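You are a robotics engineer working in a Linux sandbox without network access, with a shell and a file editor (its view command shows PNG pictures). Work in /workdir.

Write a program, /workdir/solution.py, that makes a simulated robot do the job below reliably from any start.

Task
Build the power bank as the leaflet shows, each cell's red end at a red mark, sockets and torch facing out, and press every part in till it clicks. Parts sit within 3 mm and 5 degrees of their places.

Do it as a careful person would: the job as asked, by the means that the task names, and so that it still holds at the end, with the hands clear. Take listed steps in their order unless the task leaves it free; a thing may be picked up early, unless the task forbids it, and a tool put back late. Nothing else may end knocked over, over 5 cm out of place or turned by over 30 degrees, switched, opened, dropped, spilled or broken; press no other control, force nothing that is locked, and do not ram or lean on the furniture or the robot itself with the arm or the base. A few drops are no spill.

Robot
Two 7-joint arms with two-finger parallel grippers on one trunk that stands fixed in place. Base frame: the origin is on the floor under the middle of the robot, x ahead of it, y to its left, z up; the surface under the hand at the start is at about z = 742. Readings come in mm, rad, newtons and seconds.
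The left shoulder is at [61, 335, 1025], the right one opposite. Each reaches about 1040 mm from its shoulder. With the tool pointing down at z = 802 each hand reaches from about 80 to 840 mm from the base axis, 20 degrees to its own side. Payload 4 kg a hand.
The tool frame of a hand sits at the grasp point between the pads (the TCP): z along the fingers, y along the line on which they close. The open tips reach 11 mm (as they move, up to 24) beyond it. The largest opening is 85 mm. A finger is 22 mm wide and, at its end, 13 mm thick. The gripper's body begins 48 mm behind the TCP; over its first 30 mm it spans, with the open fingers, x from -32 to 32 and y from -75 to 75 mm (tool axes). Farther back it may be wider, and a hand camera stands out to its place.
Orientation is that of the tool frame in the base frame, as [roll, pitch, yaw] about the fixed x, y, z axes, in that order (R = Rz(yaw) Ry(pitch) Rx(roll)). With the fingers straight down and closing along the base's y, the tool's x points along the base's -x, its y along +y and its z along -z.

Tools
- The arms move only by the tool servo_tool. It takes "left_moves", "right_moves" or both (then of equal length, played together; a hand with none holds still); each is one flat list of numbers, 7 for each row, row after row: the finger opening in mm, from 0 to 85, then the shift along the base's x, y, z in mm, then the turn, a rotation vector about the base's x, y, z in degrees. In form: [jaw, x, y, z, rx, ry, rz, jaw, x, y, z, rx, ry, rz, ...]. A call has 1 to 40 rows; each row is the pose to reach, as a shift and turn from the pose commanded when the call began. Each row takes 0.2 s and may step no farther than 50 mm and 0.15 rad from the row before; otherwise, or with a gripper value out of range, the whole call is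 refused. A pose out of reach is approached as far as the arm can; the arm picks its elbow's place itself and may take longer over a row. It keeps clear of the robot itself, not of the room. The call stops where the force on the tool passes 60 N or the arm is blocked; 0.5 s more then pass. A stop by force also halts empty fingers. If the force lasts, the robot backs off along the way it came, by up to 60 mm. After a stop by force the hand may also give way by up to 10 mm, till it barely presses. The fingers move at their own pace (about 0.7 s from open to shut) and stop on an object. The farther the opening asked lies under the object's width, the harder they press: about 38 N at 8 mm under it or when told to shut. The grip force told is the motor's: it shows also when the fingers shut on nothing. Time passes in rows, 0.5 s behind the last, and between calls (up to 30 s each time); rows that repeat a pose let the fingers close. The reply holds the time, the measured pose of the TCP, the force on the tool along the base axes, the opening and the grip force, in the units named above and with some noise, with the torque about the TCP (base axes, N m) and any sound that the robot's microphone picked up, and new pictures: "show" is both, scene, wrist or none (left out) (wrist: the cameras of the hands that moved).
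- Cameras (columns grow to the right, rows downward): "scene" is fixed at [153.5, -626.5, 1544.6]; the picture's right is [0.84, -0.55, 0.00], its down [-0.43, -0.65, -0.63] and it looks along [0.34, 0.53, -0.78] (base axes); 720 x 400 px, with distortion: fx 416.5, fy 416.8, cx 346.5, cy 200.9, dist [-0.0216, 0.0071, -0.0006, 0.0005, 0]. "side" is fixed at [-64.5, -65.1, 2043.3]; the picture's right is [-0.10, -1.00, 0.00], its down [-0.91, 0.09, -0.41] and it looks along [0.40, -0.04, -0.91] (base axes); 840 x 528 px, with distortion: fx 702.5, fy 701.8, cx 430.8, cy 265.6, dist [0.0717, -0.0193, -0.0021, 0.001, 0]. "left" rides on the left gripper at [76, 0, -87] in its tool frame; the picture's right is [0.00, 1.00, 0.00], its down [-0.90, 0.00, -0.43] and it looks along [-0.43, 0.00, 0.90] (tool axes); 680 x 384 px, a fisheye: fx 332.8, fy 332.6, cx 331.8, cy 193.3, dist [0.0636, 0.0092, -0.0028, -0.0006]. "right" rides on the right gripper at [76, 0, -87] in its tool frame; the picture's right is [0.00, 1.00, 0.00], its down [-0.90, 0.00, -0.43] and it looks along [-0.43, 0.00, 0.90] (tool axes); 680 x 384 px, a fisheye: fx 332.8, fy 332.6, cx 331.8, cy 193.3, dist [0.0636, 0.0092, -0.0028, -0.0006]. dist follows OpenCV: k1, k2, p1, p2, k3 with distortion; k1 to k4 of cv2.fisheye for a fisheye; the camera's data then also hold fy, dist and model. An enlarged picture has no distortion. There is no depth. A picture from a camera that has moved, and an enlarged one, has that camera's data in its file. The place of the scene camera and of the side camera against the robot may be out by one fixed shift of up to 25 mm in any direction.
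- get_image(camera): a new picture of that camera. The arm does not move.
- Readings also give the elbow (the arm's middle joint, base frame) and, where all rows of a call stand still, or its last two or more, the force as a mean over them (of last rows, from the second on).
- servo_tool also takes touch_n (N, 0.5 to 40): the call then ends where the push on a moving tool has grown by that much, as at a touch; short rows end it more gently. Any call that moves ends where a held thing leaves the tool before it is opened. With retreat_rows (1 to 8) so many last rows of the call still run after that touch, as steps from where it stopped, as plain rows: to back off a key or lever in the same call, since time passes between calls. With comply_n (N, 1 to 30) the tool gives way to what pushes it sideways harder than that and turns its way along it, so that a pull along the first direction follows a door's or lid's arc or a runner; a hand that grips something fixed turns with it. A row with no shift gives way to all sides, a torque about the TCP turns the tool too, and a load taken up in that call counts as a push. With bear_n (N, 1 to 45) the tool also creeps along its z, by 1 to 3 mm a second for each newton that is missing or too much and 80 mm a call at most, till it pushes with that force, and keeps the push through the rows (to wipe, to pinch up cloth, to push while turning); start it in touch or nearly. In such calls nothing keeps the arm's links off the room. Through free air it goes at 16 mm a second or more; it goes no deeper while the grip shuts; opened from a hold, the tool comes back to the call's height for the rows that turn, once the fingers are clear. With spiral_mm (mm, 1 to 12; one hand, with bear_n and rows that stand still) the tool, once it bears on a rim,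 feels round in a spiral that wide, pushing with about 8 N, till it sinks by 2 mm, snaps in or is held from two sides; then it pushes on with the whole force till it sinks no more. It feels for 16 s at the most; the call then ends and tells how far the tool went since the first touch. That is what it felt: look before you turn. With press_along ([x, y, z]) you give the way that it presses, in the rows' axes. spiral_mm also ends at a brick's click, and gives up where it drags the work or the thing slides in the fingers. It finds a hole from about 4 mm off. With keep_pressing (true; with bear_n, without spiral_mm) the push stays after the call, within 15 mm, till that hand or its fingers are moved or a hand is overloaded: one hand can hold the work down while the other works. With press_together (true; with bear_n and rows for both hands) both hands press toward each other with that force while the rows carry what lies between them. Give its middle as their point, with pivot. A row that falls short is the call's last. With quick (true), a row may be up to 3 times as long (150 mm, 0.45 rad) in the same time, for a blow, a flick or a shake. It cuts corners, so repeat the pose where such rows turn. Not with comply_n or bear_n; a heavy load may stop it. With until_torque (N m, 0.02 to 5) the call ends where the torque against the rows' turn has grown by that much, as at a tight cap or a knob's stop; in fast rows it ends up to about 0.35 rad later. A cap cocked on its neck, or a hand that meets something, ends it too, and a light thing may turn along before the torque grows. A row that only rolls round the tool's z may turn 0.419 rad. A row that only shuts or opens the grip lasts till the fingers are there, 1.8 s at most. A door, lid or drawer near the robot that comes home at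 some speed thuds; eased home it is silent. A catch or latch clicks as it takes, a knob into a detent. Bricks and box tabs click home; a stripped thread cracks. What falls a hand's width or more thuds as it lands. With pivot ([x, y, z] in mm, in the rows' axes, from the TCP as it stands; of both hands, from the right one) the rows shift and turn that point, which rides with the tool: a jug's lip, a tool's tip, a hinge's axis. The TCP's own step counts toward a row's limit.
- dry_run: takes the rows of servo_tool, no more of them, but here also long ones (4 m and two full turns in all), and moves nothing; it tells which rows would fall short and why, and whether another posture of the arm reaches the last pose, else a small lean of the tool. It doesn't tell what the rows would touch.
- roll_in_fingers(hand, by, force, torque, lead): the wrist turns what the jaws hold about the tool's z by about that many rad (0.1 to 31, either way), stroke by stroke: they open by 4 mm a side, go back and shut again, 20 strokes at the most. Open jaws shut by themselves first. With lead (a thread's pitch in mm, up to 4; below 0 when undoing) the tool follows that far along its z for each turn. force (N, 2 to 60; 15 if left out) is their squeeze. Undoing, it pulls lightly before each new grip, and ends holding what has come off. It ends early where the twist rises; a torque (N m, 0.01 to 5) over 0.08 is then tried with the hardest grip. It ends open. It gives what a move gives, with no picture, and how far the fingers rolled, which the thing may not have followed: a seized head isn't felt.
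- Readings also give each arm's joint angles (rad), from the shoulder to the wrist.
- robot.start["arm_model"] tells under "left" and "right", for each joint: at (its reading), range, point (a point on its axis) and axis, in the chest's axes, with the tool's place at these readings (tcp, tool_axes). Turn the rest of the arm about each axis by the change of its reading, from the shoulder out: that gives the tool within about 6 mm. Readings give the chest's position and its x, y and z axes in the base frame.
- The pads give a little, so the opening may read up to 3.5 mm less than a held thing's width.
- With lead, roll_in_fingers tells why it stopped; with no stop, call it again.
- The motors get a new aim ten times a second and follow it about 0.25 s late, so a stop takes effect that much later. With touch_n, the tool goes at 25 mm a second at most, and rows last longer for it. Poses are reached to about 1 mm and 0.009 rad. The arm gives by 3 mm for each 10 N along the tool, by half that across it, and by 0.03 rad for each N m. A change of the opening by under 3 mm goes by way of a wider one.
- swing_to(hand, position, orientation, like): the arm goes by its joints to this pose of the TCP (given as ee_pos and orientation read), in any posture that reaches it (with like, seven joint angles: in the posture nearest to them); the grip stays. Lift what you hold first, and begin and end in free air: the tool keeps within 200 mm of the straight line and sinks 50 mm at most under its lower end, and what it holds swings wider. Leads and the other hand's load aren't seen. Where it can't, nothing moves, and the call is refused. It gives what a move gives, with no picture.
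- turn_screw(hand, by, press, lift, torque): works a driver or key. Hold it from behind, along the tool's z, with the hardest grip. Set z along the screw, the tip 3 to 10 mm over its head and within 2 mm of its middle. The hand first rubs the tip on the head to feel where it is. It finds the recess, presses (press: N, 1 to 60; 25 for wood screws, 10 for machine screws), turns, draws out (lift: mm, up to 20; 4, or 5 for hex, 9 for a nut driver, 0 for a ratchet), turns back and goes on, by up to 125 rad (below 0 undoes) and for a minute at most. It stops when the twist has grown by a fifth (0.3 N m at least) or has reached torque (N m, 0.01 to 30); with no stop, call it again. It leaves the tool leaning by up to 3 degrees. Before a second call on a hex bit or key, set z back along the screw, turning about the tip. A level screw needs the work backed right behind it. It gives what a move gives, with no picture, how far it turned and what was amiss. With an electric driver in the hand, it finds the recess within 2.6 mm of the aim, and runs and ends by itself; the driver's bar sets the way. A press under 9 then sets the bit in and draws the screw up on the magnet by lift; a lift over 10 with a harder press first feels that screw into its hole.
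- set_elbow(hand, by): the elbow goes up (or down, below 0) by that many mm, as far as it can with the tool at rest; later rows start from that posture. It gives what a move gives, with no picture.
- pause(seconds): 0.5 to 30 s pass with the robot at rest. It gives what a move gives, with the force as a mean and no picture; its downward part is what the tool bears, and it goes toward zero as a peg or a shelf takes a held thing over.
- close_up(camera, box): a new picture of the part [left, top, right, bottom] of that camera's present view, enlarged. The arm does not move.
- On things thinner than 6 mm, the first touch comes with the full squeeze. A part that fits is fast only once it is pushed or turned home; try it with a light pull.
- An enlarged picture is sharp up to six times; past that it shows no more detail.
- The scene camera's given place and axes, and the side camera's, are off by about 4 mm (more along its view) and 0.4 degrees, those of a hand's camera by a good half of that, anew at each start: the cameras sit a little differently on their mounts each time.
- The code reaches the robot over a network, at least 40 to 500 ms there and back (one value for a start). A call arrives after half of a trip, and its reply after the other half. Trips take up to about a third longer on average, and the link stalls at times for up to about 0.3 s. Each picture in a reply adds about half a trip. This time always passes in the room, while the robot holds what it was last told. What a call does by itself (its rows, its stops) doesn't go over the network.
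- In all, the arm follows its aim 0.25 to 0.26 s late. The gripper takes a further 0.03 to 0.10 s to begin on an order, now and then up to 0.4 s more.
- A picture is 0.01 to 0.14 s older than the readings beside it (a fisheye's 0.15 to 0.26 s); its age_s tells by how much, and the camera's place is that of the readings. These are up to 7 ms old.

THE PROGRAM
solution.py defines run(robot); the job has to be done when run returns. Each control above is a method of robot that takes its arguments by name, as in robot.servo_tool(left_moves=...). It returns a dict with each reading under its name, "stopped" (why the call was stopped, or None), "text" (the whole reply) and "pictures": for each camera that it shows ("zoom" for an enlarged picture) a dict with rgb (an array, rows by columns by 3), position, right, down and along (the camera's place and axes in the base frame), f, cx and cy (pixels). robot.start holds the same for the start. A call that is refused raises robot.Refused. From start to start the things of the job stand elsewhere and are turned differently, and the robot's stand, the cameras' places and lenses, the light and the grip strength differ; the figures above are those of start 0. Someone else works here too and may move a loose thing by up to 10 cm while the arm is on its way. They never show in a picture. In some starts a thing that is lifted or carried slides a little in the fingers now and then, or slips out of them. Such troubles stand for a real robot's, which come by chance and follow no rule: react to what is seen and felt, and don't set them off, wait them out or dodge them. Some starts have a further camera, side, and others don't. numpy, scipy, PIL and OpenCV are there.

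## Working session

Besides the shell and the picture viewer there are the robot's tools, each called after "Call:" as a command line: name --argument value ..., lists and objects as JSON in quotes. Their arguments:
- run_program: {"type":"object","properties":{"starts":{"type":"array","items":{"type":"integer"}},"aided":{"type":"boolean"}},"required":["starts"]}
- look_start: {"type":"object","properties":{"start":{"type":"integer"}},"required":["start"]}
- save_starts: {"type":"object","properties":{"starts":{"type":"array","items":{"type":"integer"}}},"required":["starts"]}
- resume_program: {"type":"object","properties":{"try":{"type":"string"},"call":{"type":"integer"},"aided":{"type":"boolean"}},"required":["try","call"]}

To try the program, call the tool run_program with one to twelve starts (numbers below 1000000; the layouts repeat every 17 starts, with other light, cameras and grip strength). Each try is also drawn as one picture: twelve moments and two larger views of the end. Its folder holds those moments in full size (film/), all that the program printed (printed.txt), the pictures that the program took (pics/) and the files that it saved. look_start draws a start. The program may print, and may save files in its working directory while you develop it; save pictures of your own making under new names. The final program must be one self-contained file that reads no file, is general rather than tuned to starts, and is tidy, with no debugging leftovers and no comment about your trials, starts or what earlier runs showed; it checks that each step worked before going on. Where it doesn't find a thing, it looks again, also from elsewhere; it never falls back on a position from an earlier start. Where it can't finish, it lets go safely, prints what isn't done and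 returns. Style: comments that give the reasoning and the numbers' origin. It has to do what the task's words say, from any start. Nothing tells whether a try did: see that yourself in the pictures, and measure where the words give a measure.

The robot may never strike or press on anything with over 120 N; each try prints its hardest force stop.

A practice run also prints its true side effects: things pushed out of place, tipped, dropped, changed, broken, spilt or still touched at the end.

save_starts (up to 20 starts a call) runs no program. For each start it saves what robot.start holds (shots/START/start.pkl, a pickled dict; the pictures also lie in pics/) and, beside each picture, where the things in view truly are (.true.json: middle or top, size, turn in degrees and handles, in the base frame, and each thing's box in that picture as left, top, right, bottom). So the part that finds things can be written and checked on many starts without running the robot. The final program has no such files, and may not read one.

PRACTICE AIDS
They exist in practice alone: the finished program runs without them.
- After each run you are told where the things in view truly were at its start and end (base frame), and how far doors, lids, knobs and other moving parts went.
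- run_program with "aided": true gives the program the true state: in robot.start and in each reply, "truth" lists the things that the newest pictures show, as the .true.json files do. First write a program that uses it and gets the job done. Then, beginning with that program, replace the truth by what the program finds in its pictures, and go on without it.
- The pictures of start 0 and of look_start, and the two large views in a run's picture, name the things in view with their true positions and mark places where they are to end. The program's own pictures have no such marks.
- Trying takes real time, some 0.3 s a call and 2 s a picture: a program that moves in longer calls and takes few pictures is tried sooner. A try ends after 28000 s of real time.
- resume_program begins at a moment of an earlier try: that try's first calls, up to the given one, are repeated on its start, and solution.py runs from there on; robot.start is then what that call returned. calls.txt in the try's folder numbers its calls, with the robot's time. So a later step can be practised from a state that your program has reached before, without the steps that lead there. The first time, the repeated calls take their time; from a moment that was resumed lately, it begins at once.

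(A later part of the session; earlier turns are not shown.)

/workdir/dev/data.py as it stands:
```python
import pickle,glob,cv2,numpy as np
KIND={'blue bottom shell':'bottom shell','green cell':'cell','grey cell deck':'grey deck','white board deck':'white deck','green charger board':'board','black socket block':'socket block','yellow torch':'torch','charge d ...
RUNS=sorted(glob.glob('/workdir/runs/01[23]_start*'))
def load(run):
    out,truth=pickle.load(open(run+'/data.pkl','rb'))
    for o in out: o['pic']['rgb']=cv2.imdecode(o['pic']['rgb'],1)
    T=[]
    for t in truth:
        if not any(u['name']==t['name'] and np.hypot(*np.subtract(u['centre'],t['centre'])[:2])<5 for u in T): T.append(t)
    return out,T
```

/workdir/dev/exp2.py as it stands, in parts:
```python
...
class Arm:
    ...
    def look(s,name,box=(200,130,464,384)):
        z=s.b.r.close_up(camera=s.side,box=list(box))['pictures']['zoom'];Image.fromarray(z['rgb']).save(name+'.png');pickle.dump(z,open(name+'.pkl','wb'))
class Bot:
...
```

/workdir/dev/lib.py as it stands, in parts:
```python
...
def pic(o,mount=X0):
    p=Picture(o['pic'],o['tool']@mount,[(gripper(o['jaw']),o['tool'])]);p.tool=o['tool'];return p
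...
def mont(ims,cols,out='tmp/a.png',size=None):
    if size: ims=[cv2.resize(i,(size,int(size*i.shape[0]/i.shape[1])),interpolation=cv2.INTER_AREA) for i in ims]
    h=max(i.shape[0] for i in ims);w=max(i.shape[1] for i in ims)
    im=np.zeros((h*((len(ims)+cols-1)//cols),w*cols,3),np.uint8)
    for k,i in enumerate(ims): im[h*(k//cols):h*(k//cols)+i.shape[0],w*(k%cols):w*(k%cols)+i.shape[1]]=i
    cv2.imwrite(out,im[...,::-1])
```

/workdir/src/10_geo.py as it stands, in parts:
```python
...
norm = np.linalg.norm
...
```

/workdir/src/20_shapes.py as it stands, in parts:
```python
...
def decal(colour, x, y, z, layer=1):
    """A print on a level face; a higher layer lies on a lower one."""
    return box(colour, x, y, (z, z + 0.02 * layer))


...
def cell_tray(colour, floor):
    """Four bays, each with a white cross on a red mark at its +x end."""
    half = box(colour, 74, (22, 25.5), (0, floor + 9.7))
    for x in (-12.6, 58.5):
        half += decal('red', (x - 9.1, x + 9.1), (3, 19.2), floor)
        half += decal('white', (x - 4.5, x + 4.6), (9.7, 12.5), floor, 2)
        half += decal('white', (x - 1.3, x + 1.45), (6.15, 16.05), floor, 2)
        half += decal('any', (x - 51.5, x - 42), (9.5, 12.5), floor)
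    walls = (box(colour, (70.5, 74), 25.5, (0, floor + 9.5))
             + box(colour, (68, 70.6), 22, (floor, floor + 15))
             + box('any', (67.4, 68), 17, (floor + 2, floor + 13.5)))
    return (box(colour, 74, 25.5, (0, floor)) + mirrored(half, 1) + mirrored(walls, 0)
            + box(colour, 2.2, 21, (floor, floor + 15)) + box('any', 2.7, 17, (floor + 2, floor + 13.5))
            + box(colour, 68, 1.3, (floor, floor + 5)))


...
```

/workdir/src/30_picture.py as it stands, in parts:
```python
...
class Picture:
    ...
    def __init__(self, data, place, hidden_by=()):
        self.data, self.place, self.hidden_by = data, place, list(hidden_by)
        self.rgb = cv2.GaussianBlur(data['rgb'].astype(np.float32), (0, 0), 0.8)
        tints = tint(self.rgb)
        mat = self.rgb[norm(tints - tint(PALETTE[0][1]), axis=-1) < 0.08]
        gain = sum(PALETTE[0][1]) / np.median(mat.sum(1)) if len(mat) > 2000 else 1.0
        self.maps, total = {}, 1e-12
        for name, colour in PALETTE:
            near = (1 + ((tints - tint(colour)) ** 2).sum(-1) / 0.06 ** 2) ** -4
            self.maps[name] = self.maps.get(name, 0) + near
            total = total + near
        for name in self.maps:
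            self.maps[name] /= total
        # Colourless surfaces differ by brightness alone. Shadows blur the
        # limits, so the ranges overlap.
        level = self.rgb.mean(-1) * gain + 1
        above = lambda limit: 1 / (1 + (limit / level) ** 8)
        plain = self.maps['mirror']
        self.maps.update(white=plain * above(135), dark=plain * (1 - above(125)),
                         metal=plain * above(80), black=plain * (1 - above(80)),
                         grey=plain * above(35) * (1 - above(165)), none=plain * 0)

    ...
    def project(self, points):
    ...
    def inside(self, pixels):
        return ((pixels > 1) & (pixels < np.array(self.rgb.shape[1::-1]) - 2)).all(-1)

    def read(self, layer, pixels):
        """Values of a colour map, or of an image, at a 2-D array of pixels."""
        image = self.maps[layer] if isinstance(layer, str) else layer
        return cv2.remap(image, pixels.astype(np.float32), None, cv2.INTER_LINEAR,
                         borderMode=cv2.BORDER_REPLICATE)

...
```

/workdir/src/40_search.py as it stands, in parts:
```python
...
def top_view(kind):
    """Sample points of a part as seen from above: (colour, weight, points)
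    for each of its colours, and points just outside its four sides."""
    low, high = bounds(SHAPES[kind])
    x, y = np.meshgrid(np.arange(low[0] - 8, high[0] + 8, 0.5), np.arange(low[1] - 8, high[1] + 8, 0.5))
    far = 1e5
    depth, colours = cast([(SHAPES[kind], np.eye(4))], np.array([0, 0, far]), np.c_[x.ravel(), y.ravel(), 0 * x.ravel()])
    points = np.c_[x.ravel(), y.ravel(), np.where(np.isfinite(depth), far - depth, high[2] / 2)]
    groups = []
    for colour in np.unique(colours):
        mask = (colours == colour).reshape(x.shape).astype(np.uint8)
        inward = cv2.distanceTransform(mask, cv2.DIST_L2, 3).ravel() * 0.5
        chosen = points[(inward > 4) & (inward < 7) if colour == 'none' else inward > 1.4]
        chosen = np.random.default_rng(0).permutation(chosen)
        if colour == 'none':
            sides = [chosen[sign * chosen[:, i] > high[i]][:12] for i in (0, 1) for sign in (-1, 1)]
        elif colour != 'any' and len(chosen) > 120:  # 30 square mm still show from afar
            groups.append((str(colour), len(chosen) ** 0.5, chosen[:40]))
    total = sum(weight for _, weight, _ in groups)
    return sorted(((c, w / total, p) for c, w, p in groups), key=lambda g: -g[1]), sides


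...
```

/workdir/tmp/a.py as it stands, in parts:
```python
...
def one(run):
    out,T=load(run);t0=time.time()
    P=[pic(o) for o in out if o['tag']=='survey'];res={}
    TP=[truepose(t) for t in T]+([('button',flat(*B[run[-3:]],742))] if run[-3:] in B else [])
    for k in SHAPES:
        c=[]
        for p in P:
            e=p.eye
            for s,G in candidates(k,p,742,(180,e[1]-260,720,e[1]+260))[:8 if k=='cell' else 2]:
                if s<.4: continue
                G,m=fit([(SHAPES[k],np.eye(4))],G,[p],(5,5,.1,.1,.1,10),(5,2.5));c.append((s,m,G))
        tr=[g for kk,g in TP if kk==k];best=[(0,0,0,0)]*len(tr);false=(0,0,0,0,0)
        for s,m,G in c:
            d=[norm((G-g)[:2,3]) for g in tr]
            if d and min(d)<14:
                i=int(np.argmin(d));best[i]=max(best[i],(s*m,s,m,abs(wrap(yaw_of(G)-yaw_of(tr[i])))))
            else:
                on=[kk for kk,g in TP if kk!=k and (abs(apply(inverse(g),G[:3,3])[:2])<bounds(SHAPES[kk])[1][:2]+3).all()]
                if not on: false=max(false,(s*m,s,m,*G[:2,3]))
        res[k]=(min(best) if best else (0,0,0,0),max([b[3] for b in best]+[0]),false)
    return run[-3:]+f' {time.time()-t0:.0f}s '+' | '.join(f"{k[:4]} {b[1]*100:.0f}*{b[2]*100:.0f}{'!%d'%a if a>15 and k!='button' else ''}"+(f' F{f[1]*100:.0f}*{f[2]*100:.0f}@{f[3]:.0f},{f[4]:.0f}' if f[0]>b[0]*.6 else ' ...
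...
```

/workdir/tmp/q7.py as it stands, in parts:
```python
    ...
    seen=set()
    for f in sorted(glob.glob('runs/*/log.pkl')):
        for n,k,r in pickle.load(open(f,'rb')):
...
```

View /workdir/tmp/a.png

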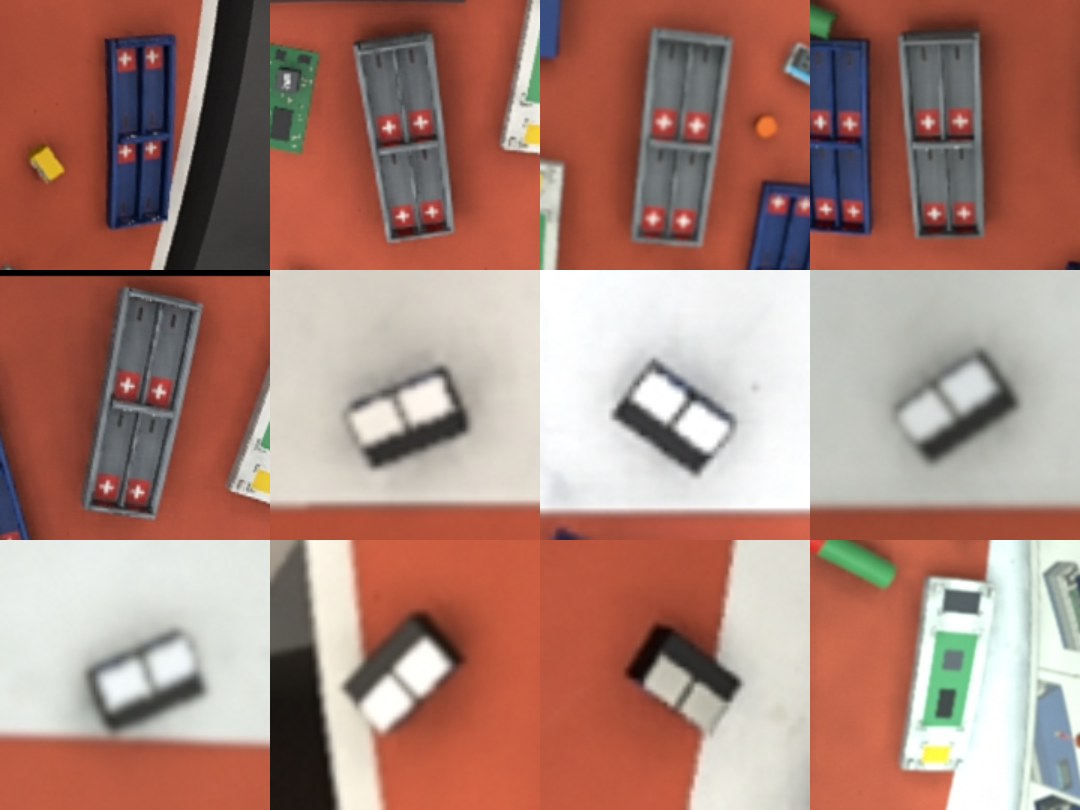

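```bash
cd /workdir && python3 - <<'E'
s=open('/workdir/src/30_picture.py').read()
s=s.replace('''grey=plain * above(35) * (1 - above(165)), none=plain * 0)''','''grey=plain * above(35) * (1 - above(165)), none=plain * 0,
                         mark=self.maps['red'] + self.maps['mat'])''')
open('/workdir/src/30_picture.py','w').write(s)
s=open('/workdir/src/20_shapes.py').read()
s=s.replace("half += decal('red',","half += decal('mark',")
open('/workdir/src/20_shapes.py','w').write(s)
s=open('/workdir/src/40_search.py').read()
s=s.replace('''    total = sum(weight for _, weight, _ in groups)
    return sorted(((c, w / total, p) for c, w, p in groups), key=lambda g: -g[1]), sides''','''    # The main colour comes first: the largest one that the bare table does not share.
    groups.sort(key=lambda g: (g[0] in ('white', 'metal'), -g[1]))
    total = sum(weight for _, weight, _ in groups)
    return [(colour, weight / total, points) for colour, weight, points in groups], sides''')
open('/workdir/src/40_search.py','w').write(s)
E
sed -i "s/\[:8 if k=='cell' else 2\]/[:12]/; s/if s<.4: continue/if s<.45: continue/" tmp/a.py; python3 tmp/a.py
```

```text
rt1 57s bott 91*38 | grey 96*76 | cell 92*47 | whit 94*63 | boar 82*53 | sock 96*38 F77*31@717,-105 | torc 99*35!176 | disp 84*57 | top  96*56 | butt 98*81
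rt2 50s bott 93*44 | grey 82*84 | cell 78*75 | whit 95*80 | boar 85*56 | sock 97*57 | torc 98*54!179 | disp 91*59 | top  97*73 | butt 0*0 F97*100@519,-426
rt3 53s bott 82*53 | grey 92*84 | cell 89*65 | whit 95*80 | boar 88*68 | sock 90*48 | torc 98*53!178 | disp 92*64 | top  97*70 | butt 100*92
rt4 53s bott 88*62 | grey 87*72 | cell 83*64 | whit 95*75 | boar 86*80 | sock 97*51 | torc 101*54!179 | disp 86*52 | top  95*95 | butt 98*78
105 48s bott 90*60 | grey 91*67 | cell 95*56 | whit 94*76 | boar 89*81 | sock 89*37 | torc 95*61 | disp 92*73 | top  97*79 | butt 99*100
106 45s bott 88*55 | grey 91*85 | cell 88*53 | whit 94*70 | boar 87*73 | sock 98*54!179 | torc 100*49 | disp 87*57 | top  96*89 | butt 97*76
107 51s bott 92*61 | grey 96*75 | cell 70*67 | whit 93*73 | boar 85*61 | sock 97*50 | torc 97*31!179 | disp 91*72 | top  96*60 | butt 100*74
108 41s bott 83*54 | grey 88*82 | cell 79*65 | whit 95*79 | boar 80*68 | sock 92*59 | torc 96*48!179 | disp 90*82 | top  98*83 | butt 100*83
109 47s bott 91*45 | grey 93*85 | cell 57*84 | whit 96*72 | boar 83*50 | sock 78*24 F64*33@652,-157 | torc 102*62!179 | disp 84*65 | top  98*76 | butt 100*91
110 40s bott 89*69 | grey 94*87 | cell 88*62 | whit 94*76 | boar 86*74 | sock 93*55 | torc 94*45 | disp 92*79 | top  98*73 | butt 100*89
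111 44s bott 93*92 | grey 78*78 | cell 82*71 | whit 91*67 | boar 85*87 | sock 97*46 | torc 100*45!178 | disp 95*75 | top  97*92 | butt 100*85
112 39s bott 90*45 | grey 91*84 | cell 93*53 | whit 94*70 | boar 82*54 | sock 93*43!179 | torc 91*55 | disp 86*71 | top  94*68 | butt 98*89
113 39s bott 93*65 | grey 88*76 | cell 88*60 | whit 94*76 | boar 88*75 | sock 97*52 | torc 102*55!178 | disp 89*32 | top  99*95 | butt 100*89
114 53s bott 94*78 | grey 87*90 | cell 80*63 | whit 97*71 | boar 86*52 | sock 95*59 | torc 98*54 | disp 90*56 | top  96*56 | butt 100*91
115 40s bott 83*65 | grey 94*76 | cell 82*46 | whit 95*46 | boar 90*69 | sock 92*57 | torc 100*48!179 | disp 84*57 | top  97*64 | butt 100*80
116 55s bott 78*81 | grey 54*8!16 F47*27@502,102 | cell 79*66 | whit 95*63 | boar 86*82 | sock 87*55 | torc 102*49 | disp 94*63 | top  99*71 | butt 100*87
```

```bash
cd /workdir && cat > tmp/b.py <<'E'
import sys,time;sys.path[:0]=['dev']
from lib import *
ims=[]
for run in RUNS[:16]:
    out,T=load(run);P=[pic(o) for o in out if o['tag']=='survey']
    y,x=np.meshgrid(np.arange(520,-520,-2.),np.arange(820,170,-2.));X=np.dstack([x,y,0*x+742])
    best=np.full(x.shape,1e9);im=np.zeros((*x.shape,3),np.uint8)
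    for p in P:
        u=p.project(X);d=abs(y-p.eye[1])+1e4*(p.read(p.clear,u)*p.inside(u)<.5)
        m=d<best;best[m]=d[m];im[m]=p.read(p.data['rgb'],u)[m]
    for xx in (600,700): im[(820-xx)//2,::4]=(0,0,255)
    cv2.putText(im,str(int(run.split('start')[1])%17),(5,20),0,.7,(255,0,255),2)
    ims.append(im)
mont(ims[:8],2,'tmp/a.png');mont(ims[8:],2,'tmp/b.png')
E
python3 tmp/b.py
```

```text
(no output)
```

View /workdir/tmp/a.png

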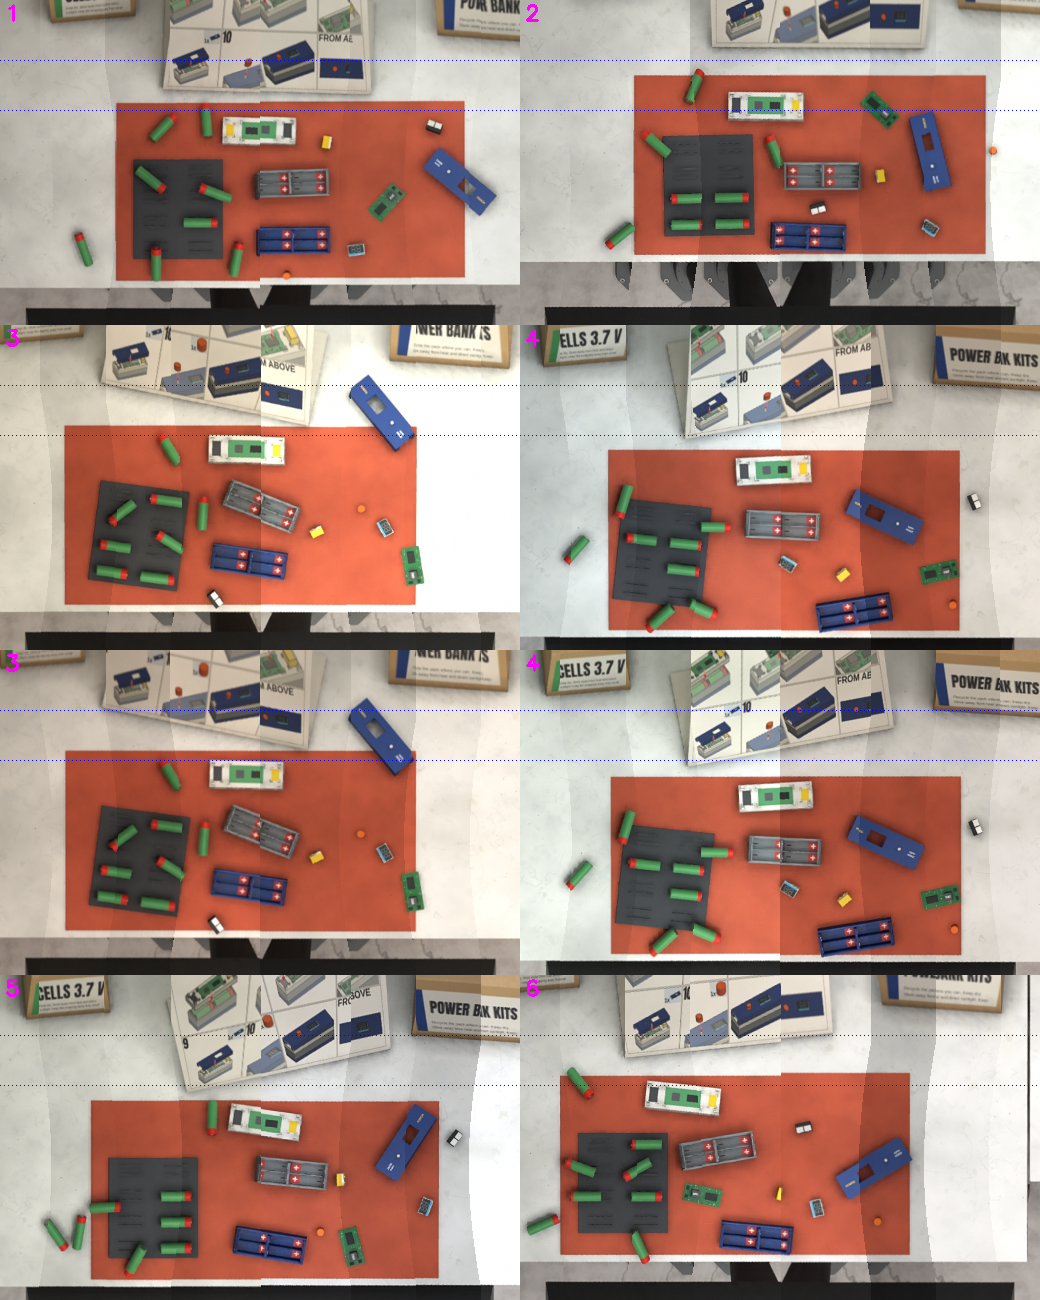

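View /workdir/tmp/b.png

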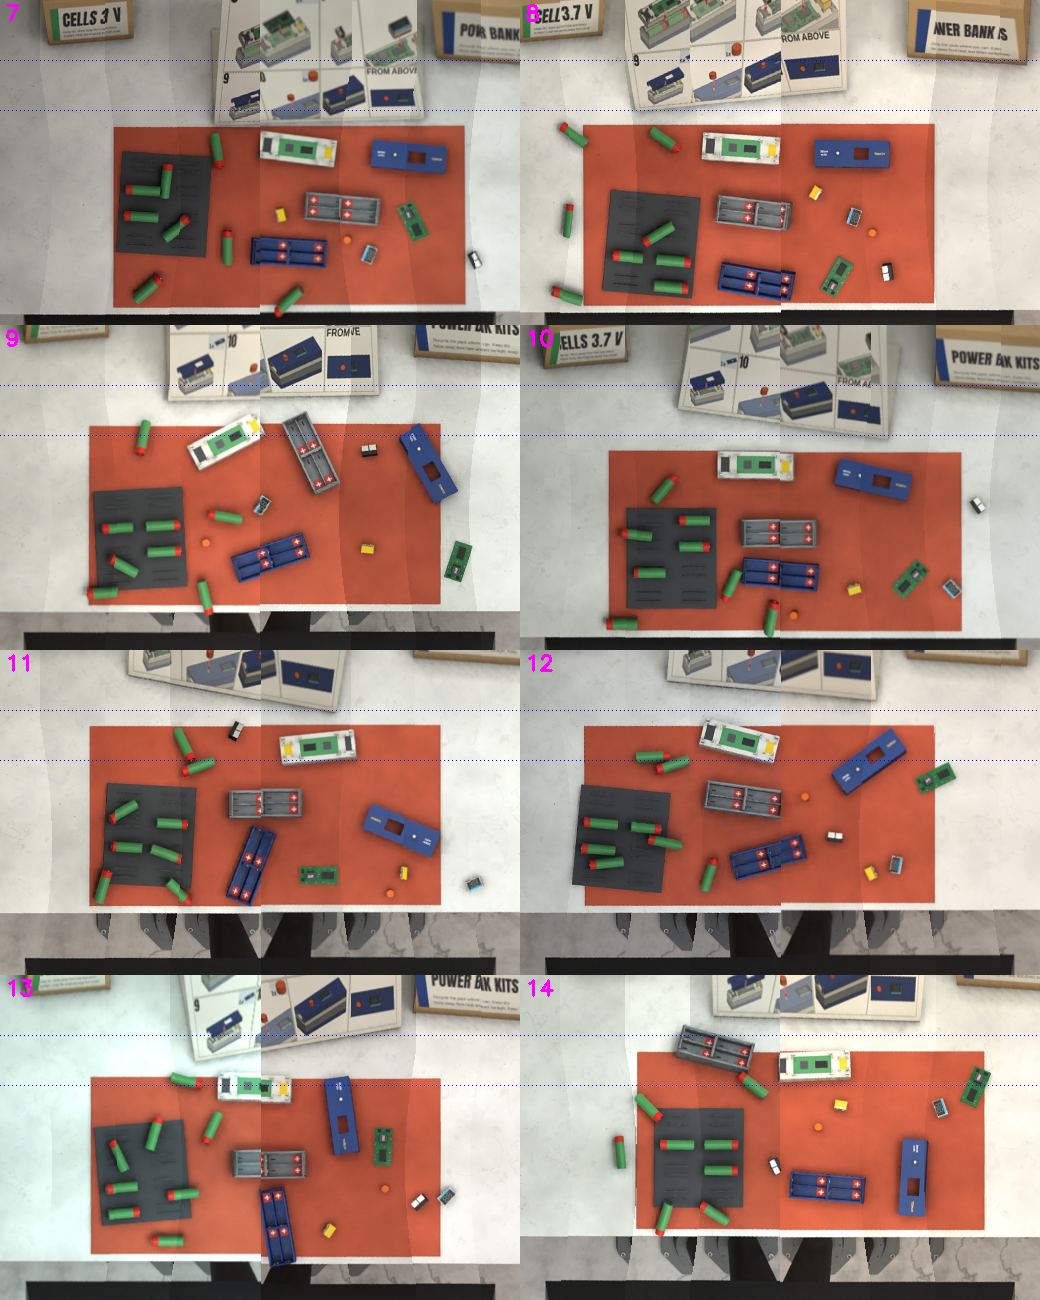

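```bash
cd /workdir && cat > tmp/b.py <<'E'
import sys,time;sys.path[:0]=['dev']
from lib import *
def rays(p,uv):
    d=p.data;K=np.array([[d['f'],0,d['cx']],[0,d['fy'],d['cy']],[0,0,1]])
    x=(uv-[d['cx'],d['cy']])/[d['f'],d['fy']];r=norm(x,axis=1);th=r.copy()
    for _ in range(10): th=r/np.polyval([*d['dist'][::-1],1],th**2)
    return np.c_[x/r[:,None]*np.sin(th)[:,None],np.cos(th)]@p.place[:3,:3].T
sift=cv2.SIFT_create()
for run in RUNS[4:16:2]:
    out,T=load(run);P=[pic(o) for o in out if o['tag']=='survey'];pts=[]
    F=[sift.detectAndCompute(cv2.cvtColor(p.data['rgb'],cv2.COLOR_RGB2GRAY),None) for p in P]
    for i,j in ((0,1),(1,2),(2,3),(4,5),(5,6),(6,7)):
        m=[a for a,b in cv2.BFMatcher().knnMatch(F[i][1],F[j][1],2) if a.distance<.8*b.distance]
        A=rays(P[i],np.array([F[i][0][a.queryIdx].pt for a in m]));B=rays(P[j],np.array([F[j][0][a.trainIdx].pt for a in m]))
        for a,b in zip(A,B):
            t=np.linalg.lstsq(np.c_[a,-b],P[j].eye-P[i].eye,rcond=None)[0];x,y=P[i].eye+t[0]*a,P[j].eye+t[1]*b
            if norm(x-y)<2 and t[0]>100 and x[0]>570 and x[2]>760 and abs(x[1])<170: pts.append(x)
    pts=np.array(pts);w=np.ones(len(pts))
    for s in (30,10,5,3,3):
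        M=np.c_[pts[:,1],pts[:,2]-740,0*w+1];c=np.linalg.lstsq(M*w[:,None],pts[:,0]*w,rcond=None)[0];w=1/(1+((pts[:,0]-M@c)/s)**2)
    print(run[-3:],len(pts),'lean',np.degrees(np.arctan(c[1])).round(1),'foot',c[2].round(),'yaw',np.degrees(np.arctan(c[0])).round(),'top',pts[w>.7,2].max().round())
E
python3 tmp/b.py; python3 - <<'E'
import pickle
s=pickle.load(open('/workdir/shots/0/start.pkl','rb'))
import numpy as np
for k,v in s['arm_model'].items(): print(k,v)
E
```

```text
105 144 lean 31.0 foot 633.0 yaw 12.0 top 900.0
107 186 lean 30.8 foot 615.0 yaw -13.0 top 901.0
109 103 lean 30.4 foot 567.0 yaw -3.0 top 903.0
111 189 lean 29.6 foot 669.0 yaw -2.0 top 872.0
113 200 lean 30.0 foot 716.0 yaw 10.0 top 896.0
115 154 lean 30.5 foot 669.0 yaw -10.0 top 902.0
left {'at': [0.28274, 0.61854, -0.44087, 1.02817, 0.25028, 1.54235, 2.48413], 'range': [[-3.05433, 3.05433], [-2.19911, 2.19911], [-3.05433, 3.05433], [0.03491, 2.53073], [-3.05433, 3.05433], [-2.04204, 2.04204], [-3.05433, 3.05433]], 'point': [[60.0, 330.0, -128.4], [61.5, 335.2, 0.0], [180.4, 307.2, 171.4], [293.9, 268.3, 344.4], [455.1, 136.1, 340.0], [538.8, 71.3, 337.0], [538.7, 71.1, 169.6]], 'axis': [[0.0, 0.0, -1.0], [0.279, 0.9603, 0.0], [0.5569, -0.1618, 0.8147], [0.5862, 0.7714, -0.2475], [0.7915, -0.6106, -0.0284], [0.6108, 0.7918, 0.0], [0.0, 0.0, -1.0]], 'slides': [False, False, False, False, False, False, False], 'tcp': [538.7, 71.1, 27.5], 'tool_axes': [[-1.0, -0.0004, 0.0], [-0.0004, 1.0, 0.0], [0.0, 0.0, -1.0]]}
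right {'at': [0.68661, 0.6456, 1.33413, 1.59698, -0.63478, 1.40726, -2.43107], 'range': [[-3.05433, 3.05433], [-2.19911, 2.19911], [-3.05433, 3.05433], [0.03491, 2.53073], [-3.05433, 3.05433], [-2.04204, 2.04204], [-3.05433, 3.05433]], 'point': [[60.0, -330.0, -128.4], [63.4, -334.2, 0.0], [165.4, -258.8, 168.0], [266.1, -174.3, 332.3], [425.1, -304.0, 294.9], [504.5, -372.0, 277.7], [504.7, -371.9, 110.2]], 'axis': [[0.0, 0.0, 1.0], [-0.6339, 0.7734, 0.0], [-0.4654, -0.3814, -0.7987], [0.4518, 0.6736, -0.5849], [-0.7487, 0.6429, 0.1619], [0.6515, 0.7587, 0.0004], [-0.0009, 0.0003, 1.0]], 'slides': [False, False, False, False, False, False, False], 'tcp': [504.9, -371.9, -31.8], 'tool_axes': [[-1.0, -0.0009, -0.0009], [-0.0009, 1.0, -0.0003], [0.0009, -0.0003, -1.0]]}
```

```bash
cd /workdir && python3 - <<'E'
import pickle,glob,numpy as np
np.set_printoptions(precision=0,suppress=True,linewidth=200)
for i in range(17):
    s=pickle.load(open(f'/workdir/shots/{i}/start.pkl','rb'))
    print(i,*[f"{np.array(s[a+'_ee_pos'])} {np.degrees(s[a+'_joint angles'])}" for a in('left','right')])
for r in sorted(glob.glob('runs/013*')):
    s=pickle.load(open(r+'/log.pkl','rb'))[0][2]
    print(r[-3:],int(r[-3:])%17,*[f"{np.array(s[a+'_ee_pos'])} {np.degrees(s[a+'_joint angles'])}" for a in('left','right')])
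E
```

```text
0 [ 539.   71. 1052.] [ 16.  35. -25.  59.  14.  88. 142.] [ 505. -372.  993.] [  39.   37.   76.   92.  -36.   81. -139.]
1 [ 452.   81. 1069.] [ 20.  23. -20.  75.   8.  83. 141.] [ 523. -268.  988.] [-25.  34. -55.  85.  28.  75. 148.]
2 [ 431.  160. 1052.] [ -6.  19. -43.  88.  13.  78. 143.] [ 442. -128. 1069.] [  1.  21. -39.  81.  13.  82. 140.]
3 [ 521.  283. 1018.] [-34.  42. -76.  82.  41.  87. 139.] [ 446. -109. 1037.] [  7.  23. -34.  83.  13.  77. 139.]
4 [ 443.  124. 1066.] [  7.  20. -30.  81.  10.  81. 142.] [ 521. -370. 1026.] [  31.   30.   60.   84.  -26.   81. -151.]
5 [ 417.  194. 1070.] [ -9.  13. -37.  90.   8.  80. 151.] [ 476. -262. 1033.] [-36.  37. -79.  88.  36.  85. 136.]
6 [ 437.  324. 1077.] [-53.  31. -87.  89.  31.  89. 146.] [ 376.  -17. 1048.] [ 42.  19.  -3.  83.   1.  78. 134.]
7 [ 444.  119. 1048.] [  7.  21. -31.  83.  11.  78. 141.] [ 436. -324. 1060.] [-52.  37. -92.  92.  37.  90. 140.]
8 [ 462.  286. 1034.] [-39.  28. -69.  91.  27.  80. 147.] [ 527. -133. 1013.] [  1.  34. -40.  74.  21.  80. 141.]
9 [ 428.  170. 1061.] [ -2.  16. -33.  88.   9.  79. 148.] [ 494. -227. 1014.] [-25.  33. -63.  86.  30.  79. 139.]
10 [494. 227. 979.] [-15.  28. -43.  91.  20.  69. 148.] [ 430. -162. 1068.] [ -8.  18. -44.  86.  13.  81. 143.]
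11 [ 485.  245. 1055.] [ -6.  19. -24.  83.   8.  79. 161.] [ 433. -155. 1088.] [ -6.  18. -43.  82.  12.  85. 143.]
12 [ 492.  232. 1052.] [-27.  34. -70.  81.  32.  86. 139.] [ 515. -173. 1004.] [ -9.  33. -47.  80.  24.  77. 141.]
13 [ 492.  231. 1025.] [ -7.  22. -30.  86.  11.  75. 157.] [ 507. -197. 1051.] [-13.  29. -50.  77.  22.  83. 145.]
14 [503. 206. 984.] [-12.  30. -43.  87.  21.  71. 146.] [ 487. -242.  984.] [-28.  34. -64.  92.  32.  74. 139.]
15 [ 500.  213. 1053.] [ -3.  23. -28.  79.  10.  80. 156.] [ 492. -232. 1008.] [-25.  32. -61.  87.  29.  77. 141.]
16 [ 446.  110. 1054.] [  3.  24. -41.  81.  16.  81. 136.] [ 465. -281. 1081.] [-40.  31. -78.  83.  30.  90. 143.]
105 3 [ 462.  286. 1081.] [135. -44.  79.  87.  44. 100. 129.] [ 532. -109. 1008.] [  7.  35. -34.  71.  19.  80. 141.]
106 4 [ 451.   89. 1029.] [ 13.  24. -28.  82.  12.  77. 138.] [ 490. -236. 1006.] [-25.  32. -60.  88.  28.  76. 142.]
107 5 [506. 197. 997.] [ -8.  29. -39.  85.  18.  73. 147.] [ 503. -207.  999.] [-16.  31. -50.  85.  24.  75. 143.]
108 6 [ 473.  412. 1084.] [  33.   23.   67.   83.  -21.   87. -147.] [ 373.  -52. 1036.] [ 34.  16. -11.  89.   3.  75. 136.]
109 7 [ 374.   41. 1039.] [ 39.  17.  -5.  87.   2.  76. 136.] [ 459. -291. 1058.] [-43.  35. -84.  88.  35.  88. 140.]
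110 8 [ 466.  405. 1063.] [  13.   15.   31.   87.   -8.   80. -161.] [ 374.  -41. 1031.] [ 38.  17.  -6.  89.   2.  74. 136.]
111 9 [ 426.  172. 1079.] [ -1.  15. -32.  86.   8.  82. 149.] [ 494. -228. 1018.] [-25.  33. -64.  86.  30.  80. 140.]
112 10 [514. 175. 979.] [ -8.  34. -46.  84.  24.  73. 140.] [ 512. -182. 1041.] [-11.  31. -50.  77.  23.  83. 142.]
113 11 [ 459.  290. 1073.] [-40.  26. -69.  86.  24.  85. 150.] [ 514. -176. 1041.] [ -8.  30. -45.  76.  21.  82. 144.]
114 12 [ 455.  298. 1048.] [-45.  39. -89.  90.  39.  89. 135.] [ 447. -106. 1036.] [  8.  23. -33.  83.  13.  77. 139.]
115 13 [ 478.  259. 1077.] [-28.  25. -58.  81.  21.  85. 151.] [ 497. -220.  980.] [-17.  31. -49.  89.  24.  71. 144.]
116 14 [ 437.  142. 1052.] [  2.  19. -34.  86.  11.  78. 143.] [ 505. -201.  987.] [-14.  32. -50.  86.  25.  73. 142.]
```

```bash
cd /workdir && python3 - <<'E'
import pickle,glob,collections,re
c=collections.Counter()
for f in glob.glob('runs/*/log.pkl'):
    for n,k,r in pickle.load(open(f,'rb')):
        if r.get('stopped'): c[re.sub(r'[\d.]+','#',str(r['stopped']))[:150]]+=1
        if r.get('heard'): c['H '+repr(r['heard'])]+=1
for k,v in c.most_common(): print(v,k)
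s=pickle.load(open('shots/0/start.pkl','rb'));print({k:(v if k!='rgb' else v.shape) for k,v in s['pictures']['left'].items()})
E
cat dev/main6.py; sed -n 1,60p dev/exp2.py
```

```text
41 stopped in row # (right hand): the force on the tool changed by as much as was asked; the commanded pose now lies on the row's line, as far along as t
19 H 'snap'
16 stopped in row # (left hand): the force on the tool changed by as much as was asked; the commanded pose now lies on the row's line, as far along as th
7 H 'pop'
1 H 'snap, snap'
{'position': array([ 462.3,   71. , 1139.5]), 'right': array([-6.e-04,  1.e+00,  1.e-03]), 'down': array([9.028e-01, 1.000e-04, 4.300e-01]), 'along': array([ 0.43  ,  0.0012, -0.9028]), 'f': 332.8, 'cx': 331.8, 'cy': 193.3, 'fy': 332.6, 'dist': array([ 0.0636,  0.0092, -0.0028, -0.0006]), 'model': 'fisheye', 'age_s': 0.204, 'rgb': (384, 680, 3)}
def main(robot):
    b=Bot(robot);a=b.R
    r=robot.swing_to(hand='right',position=[450,-250,860],orientation=[np.pi,0,np.pi/2*3],like=[0.2,0.6,0,1.7,0,0.9,-1.7]);b.s=r
    print(r['clock'],r['right_joint angles'],r['right_ee_pos'],r['right_elbow'],r['stopped'])
    cmd=np.array([450,-250,860.])
    def seq(name,steps,n=1,**k):
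        nonlocal cmd
        out=[]
        for d in steps:
            d=np.array(d,float);a.rows([[85,*(d*min(1,(i+1)/max(1,n-1))),0,0,0] for i in range(n)],**k);cmd=cmd+d
            out.append(' '.join(f'{x:.1f}' for x in a.p-cmd))
        print(name,' | '.join(out),b.s['clock'])
    seq('zero',[[0,0,0]]*4)
    seq('tiny',[[0.05,0,0]]*8)
    seq('x.3',[[0.3,0,0]]*10)
    seq('y.3',[[0,0.3,0]]*10)
    seq('y-.3',[[0,-0.3,0]]*10)
    seq('z-1',[[0,0,-1]]*10)
    seq('z-4',[[0,0,-4]]*8,2)
    seq('updown',[[0,0,10],[0,0,-10]]*4,3)
    seq('zero',[[0,0,0]]*3,5)
    seq('updown touch',[[0,0,10],[0,0,-10]]*4,4,touch_n=3)
    seq('xy',[[10,0,0],[-10,0,0],[0,10,0],[0,-10,0]]*2,3)
    print(b.s['right_joint angles'])
    r=robot.swing_to(hand='right',position=[550,-50,860],orientation=[np.pi,0,np.pi/2*1],like=[0.5,0.6,0,1.7,0,0.9,1.2]);b.s=r
    print(r['clock'],r['right_joint angles'],r['right_ee_pos'],r['right_elbow'],r['stopped'])
    for i in range(4):
        a.go([400,-300,830],60);print(b.s['right_joint angles'],b.s['right_elbow'])
        a.go([500,0,830],200);print(b.s['right_joint angles'],b.s['right_elbow'])
import numpy as np, pickle
from scipy.spatial.transform import Rotation as Rot
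from PIL import Image
np.set_printoptions(precision=2,suppress=True,linewidth=160)
DOWN=np.diag([-1.,1,-1])
def Rz(a):
    c,s=np.cos(np.radians(a)),np.sin(np.radians(a));return np.array([[c,-s,0],[s,c,0],[0,0,1]])
def wrap(a): return (a+180)%360-180
def tip(w): return np.interp(w,[0,18,30,40,51,65,75,85],[24,24.2,23.7,22.4,20.8,17.6,14.6,10.9])
class Arm:
    def __init__(s,bot,side):
        s.b=bot;s.side=side;s.jaw=85
    def g(s,k): return np.array(s.b.s[s.side+'_'+k])
    @property
    def p(s): return s.g('ee_pos')
    @property
    def R(s): return Rot.from_euler('xyz',s.g('orientation')).as_matrix()
    @property
    def yaw(s): return np.degrees(np.arctan2(-s.R[1,0],-s.R[0,0]))
    def q7(s,pos,yaw):
        sh=np.array([61,335 if s.side=='left' else -335]);az=np.degrees(np.arctan2(pos[1]-sh[1],pos[0]-sh[0]))
        return wrap(180+yaw-az+15*(1 if s.side=='right' else .5))
    def rows(s,rows,**k):
        r=s.b.r.servo_tool(**{s.side+'_moves':[float(x) for x in np.ravel(rows)]},**k);s.b.s=r
        extra=[l for l in r['text'].split('\n') if not l.startswith(('left','right','chest','clock'))]
        if extra: print('      >>',extra)
        return r
    def go(s,pos,yaw,jaw=None,step=35,hold=1,**k):
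        if jaw is not None: s.jaw=jaw
        d=np.array(pos)-s.p
        dy=wrap(yaw-s.yaw);want=s.q7(pos,yaw)-np.degrees(s.g('joint angles')[6])*(1 if s.side=='right' else -1)
        if abs(dy)>5: dy+=360*round((want-dy)/360)
        rest=Rot.from_matrix(Rz(-dy)@Rz(yaw)@DOWN@s.R.T).as_rotvec()
        n=int(max(np.linalg.norm(d)/step,abs(dy)/8+np.linalg.norm(rest)/.1))+1
        rows=[[s.jaw,*(d*i/n),*Rot.from_matrix(Rz(dy*i/n)@Rot.from_rotvec(rest*i/n).as_matrix()).as_rotvec(degrees=True)] for i in range(1,n+1)]
        if n+hold>40:
            s.rows(rows[:n//2]);return s.go(pos,yaw,step=step,hold=hold,**k)
        r=s.rows(rows+rows[-1:]*hold,**k)
        print('  go',s.side,np.round(pos,1),round(yaw),'err',s.p-pos,round(wrap(s.yaw-yaw),2),'F',s.g('force'),'w',s.g('opening'))
        return r
    def grip(s,w,**k):
        s.jaw=w;r=s.rows([[w,0,0,0,0,0,0]]*2,**k);print('  grip',w,s.g('opening'),s.g('gripper_force'),s.p,s.g('force'));return r
    def shift(s,d,n=1,**k):
        return s.rows([[s.jaw,*(np.array(d)*i/n),0,0,0] for i in range(1,n+1)]+[[s.jaw,*d,0,0,0]]*(0 if 'touch_n' in k else 2),**k)
    def probe(s,fmax,step=1.5):
        tot=0
        for i in range(25):
            r=s.shift([0,0,-step]);tot+=step
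            f=np.array(r[s.side+'_mean force']);print('    press',s.p,f,s.g('moment'))
            if f[2]>fmax or r['stopped']: break
        return tot
    def look(s,name,box=(200,130,464,384)):
        z=s.b.r.close_up(camera=s.side,box=list(box))['pictures']['zoom'];Image.fromarray(z['rgb']).save(name+'.png');pickle.dump(z,open(name+'.pkl','wb'))
class Bot:
    def __init__(s,r):
        s.r=r;s.s=r.start;s.L=Arm(s,'left');s.R=Arm(s,'right')
def run(robot):
    robot=Rec(robot)
    try: main(robot)
    finally: robot.save()
```

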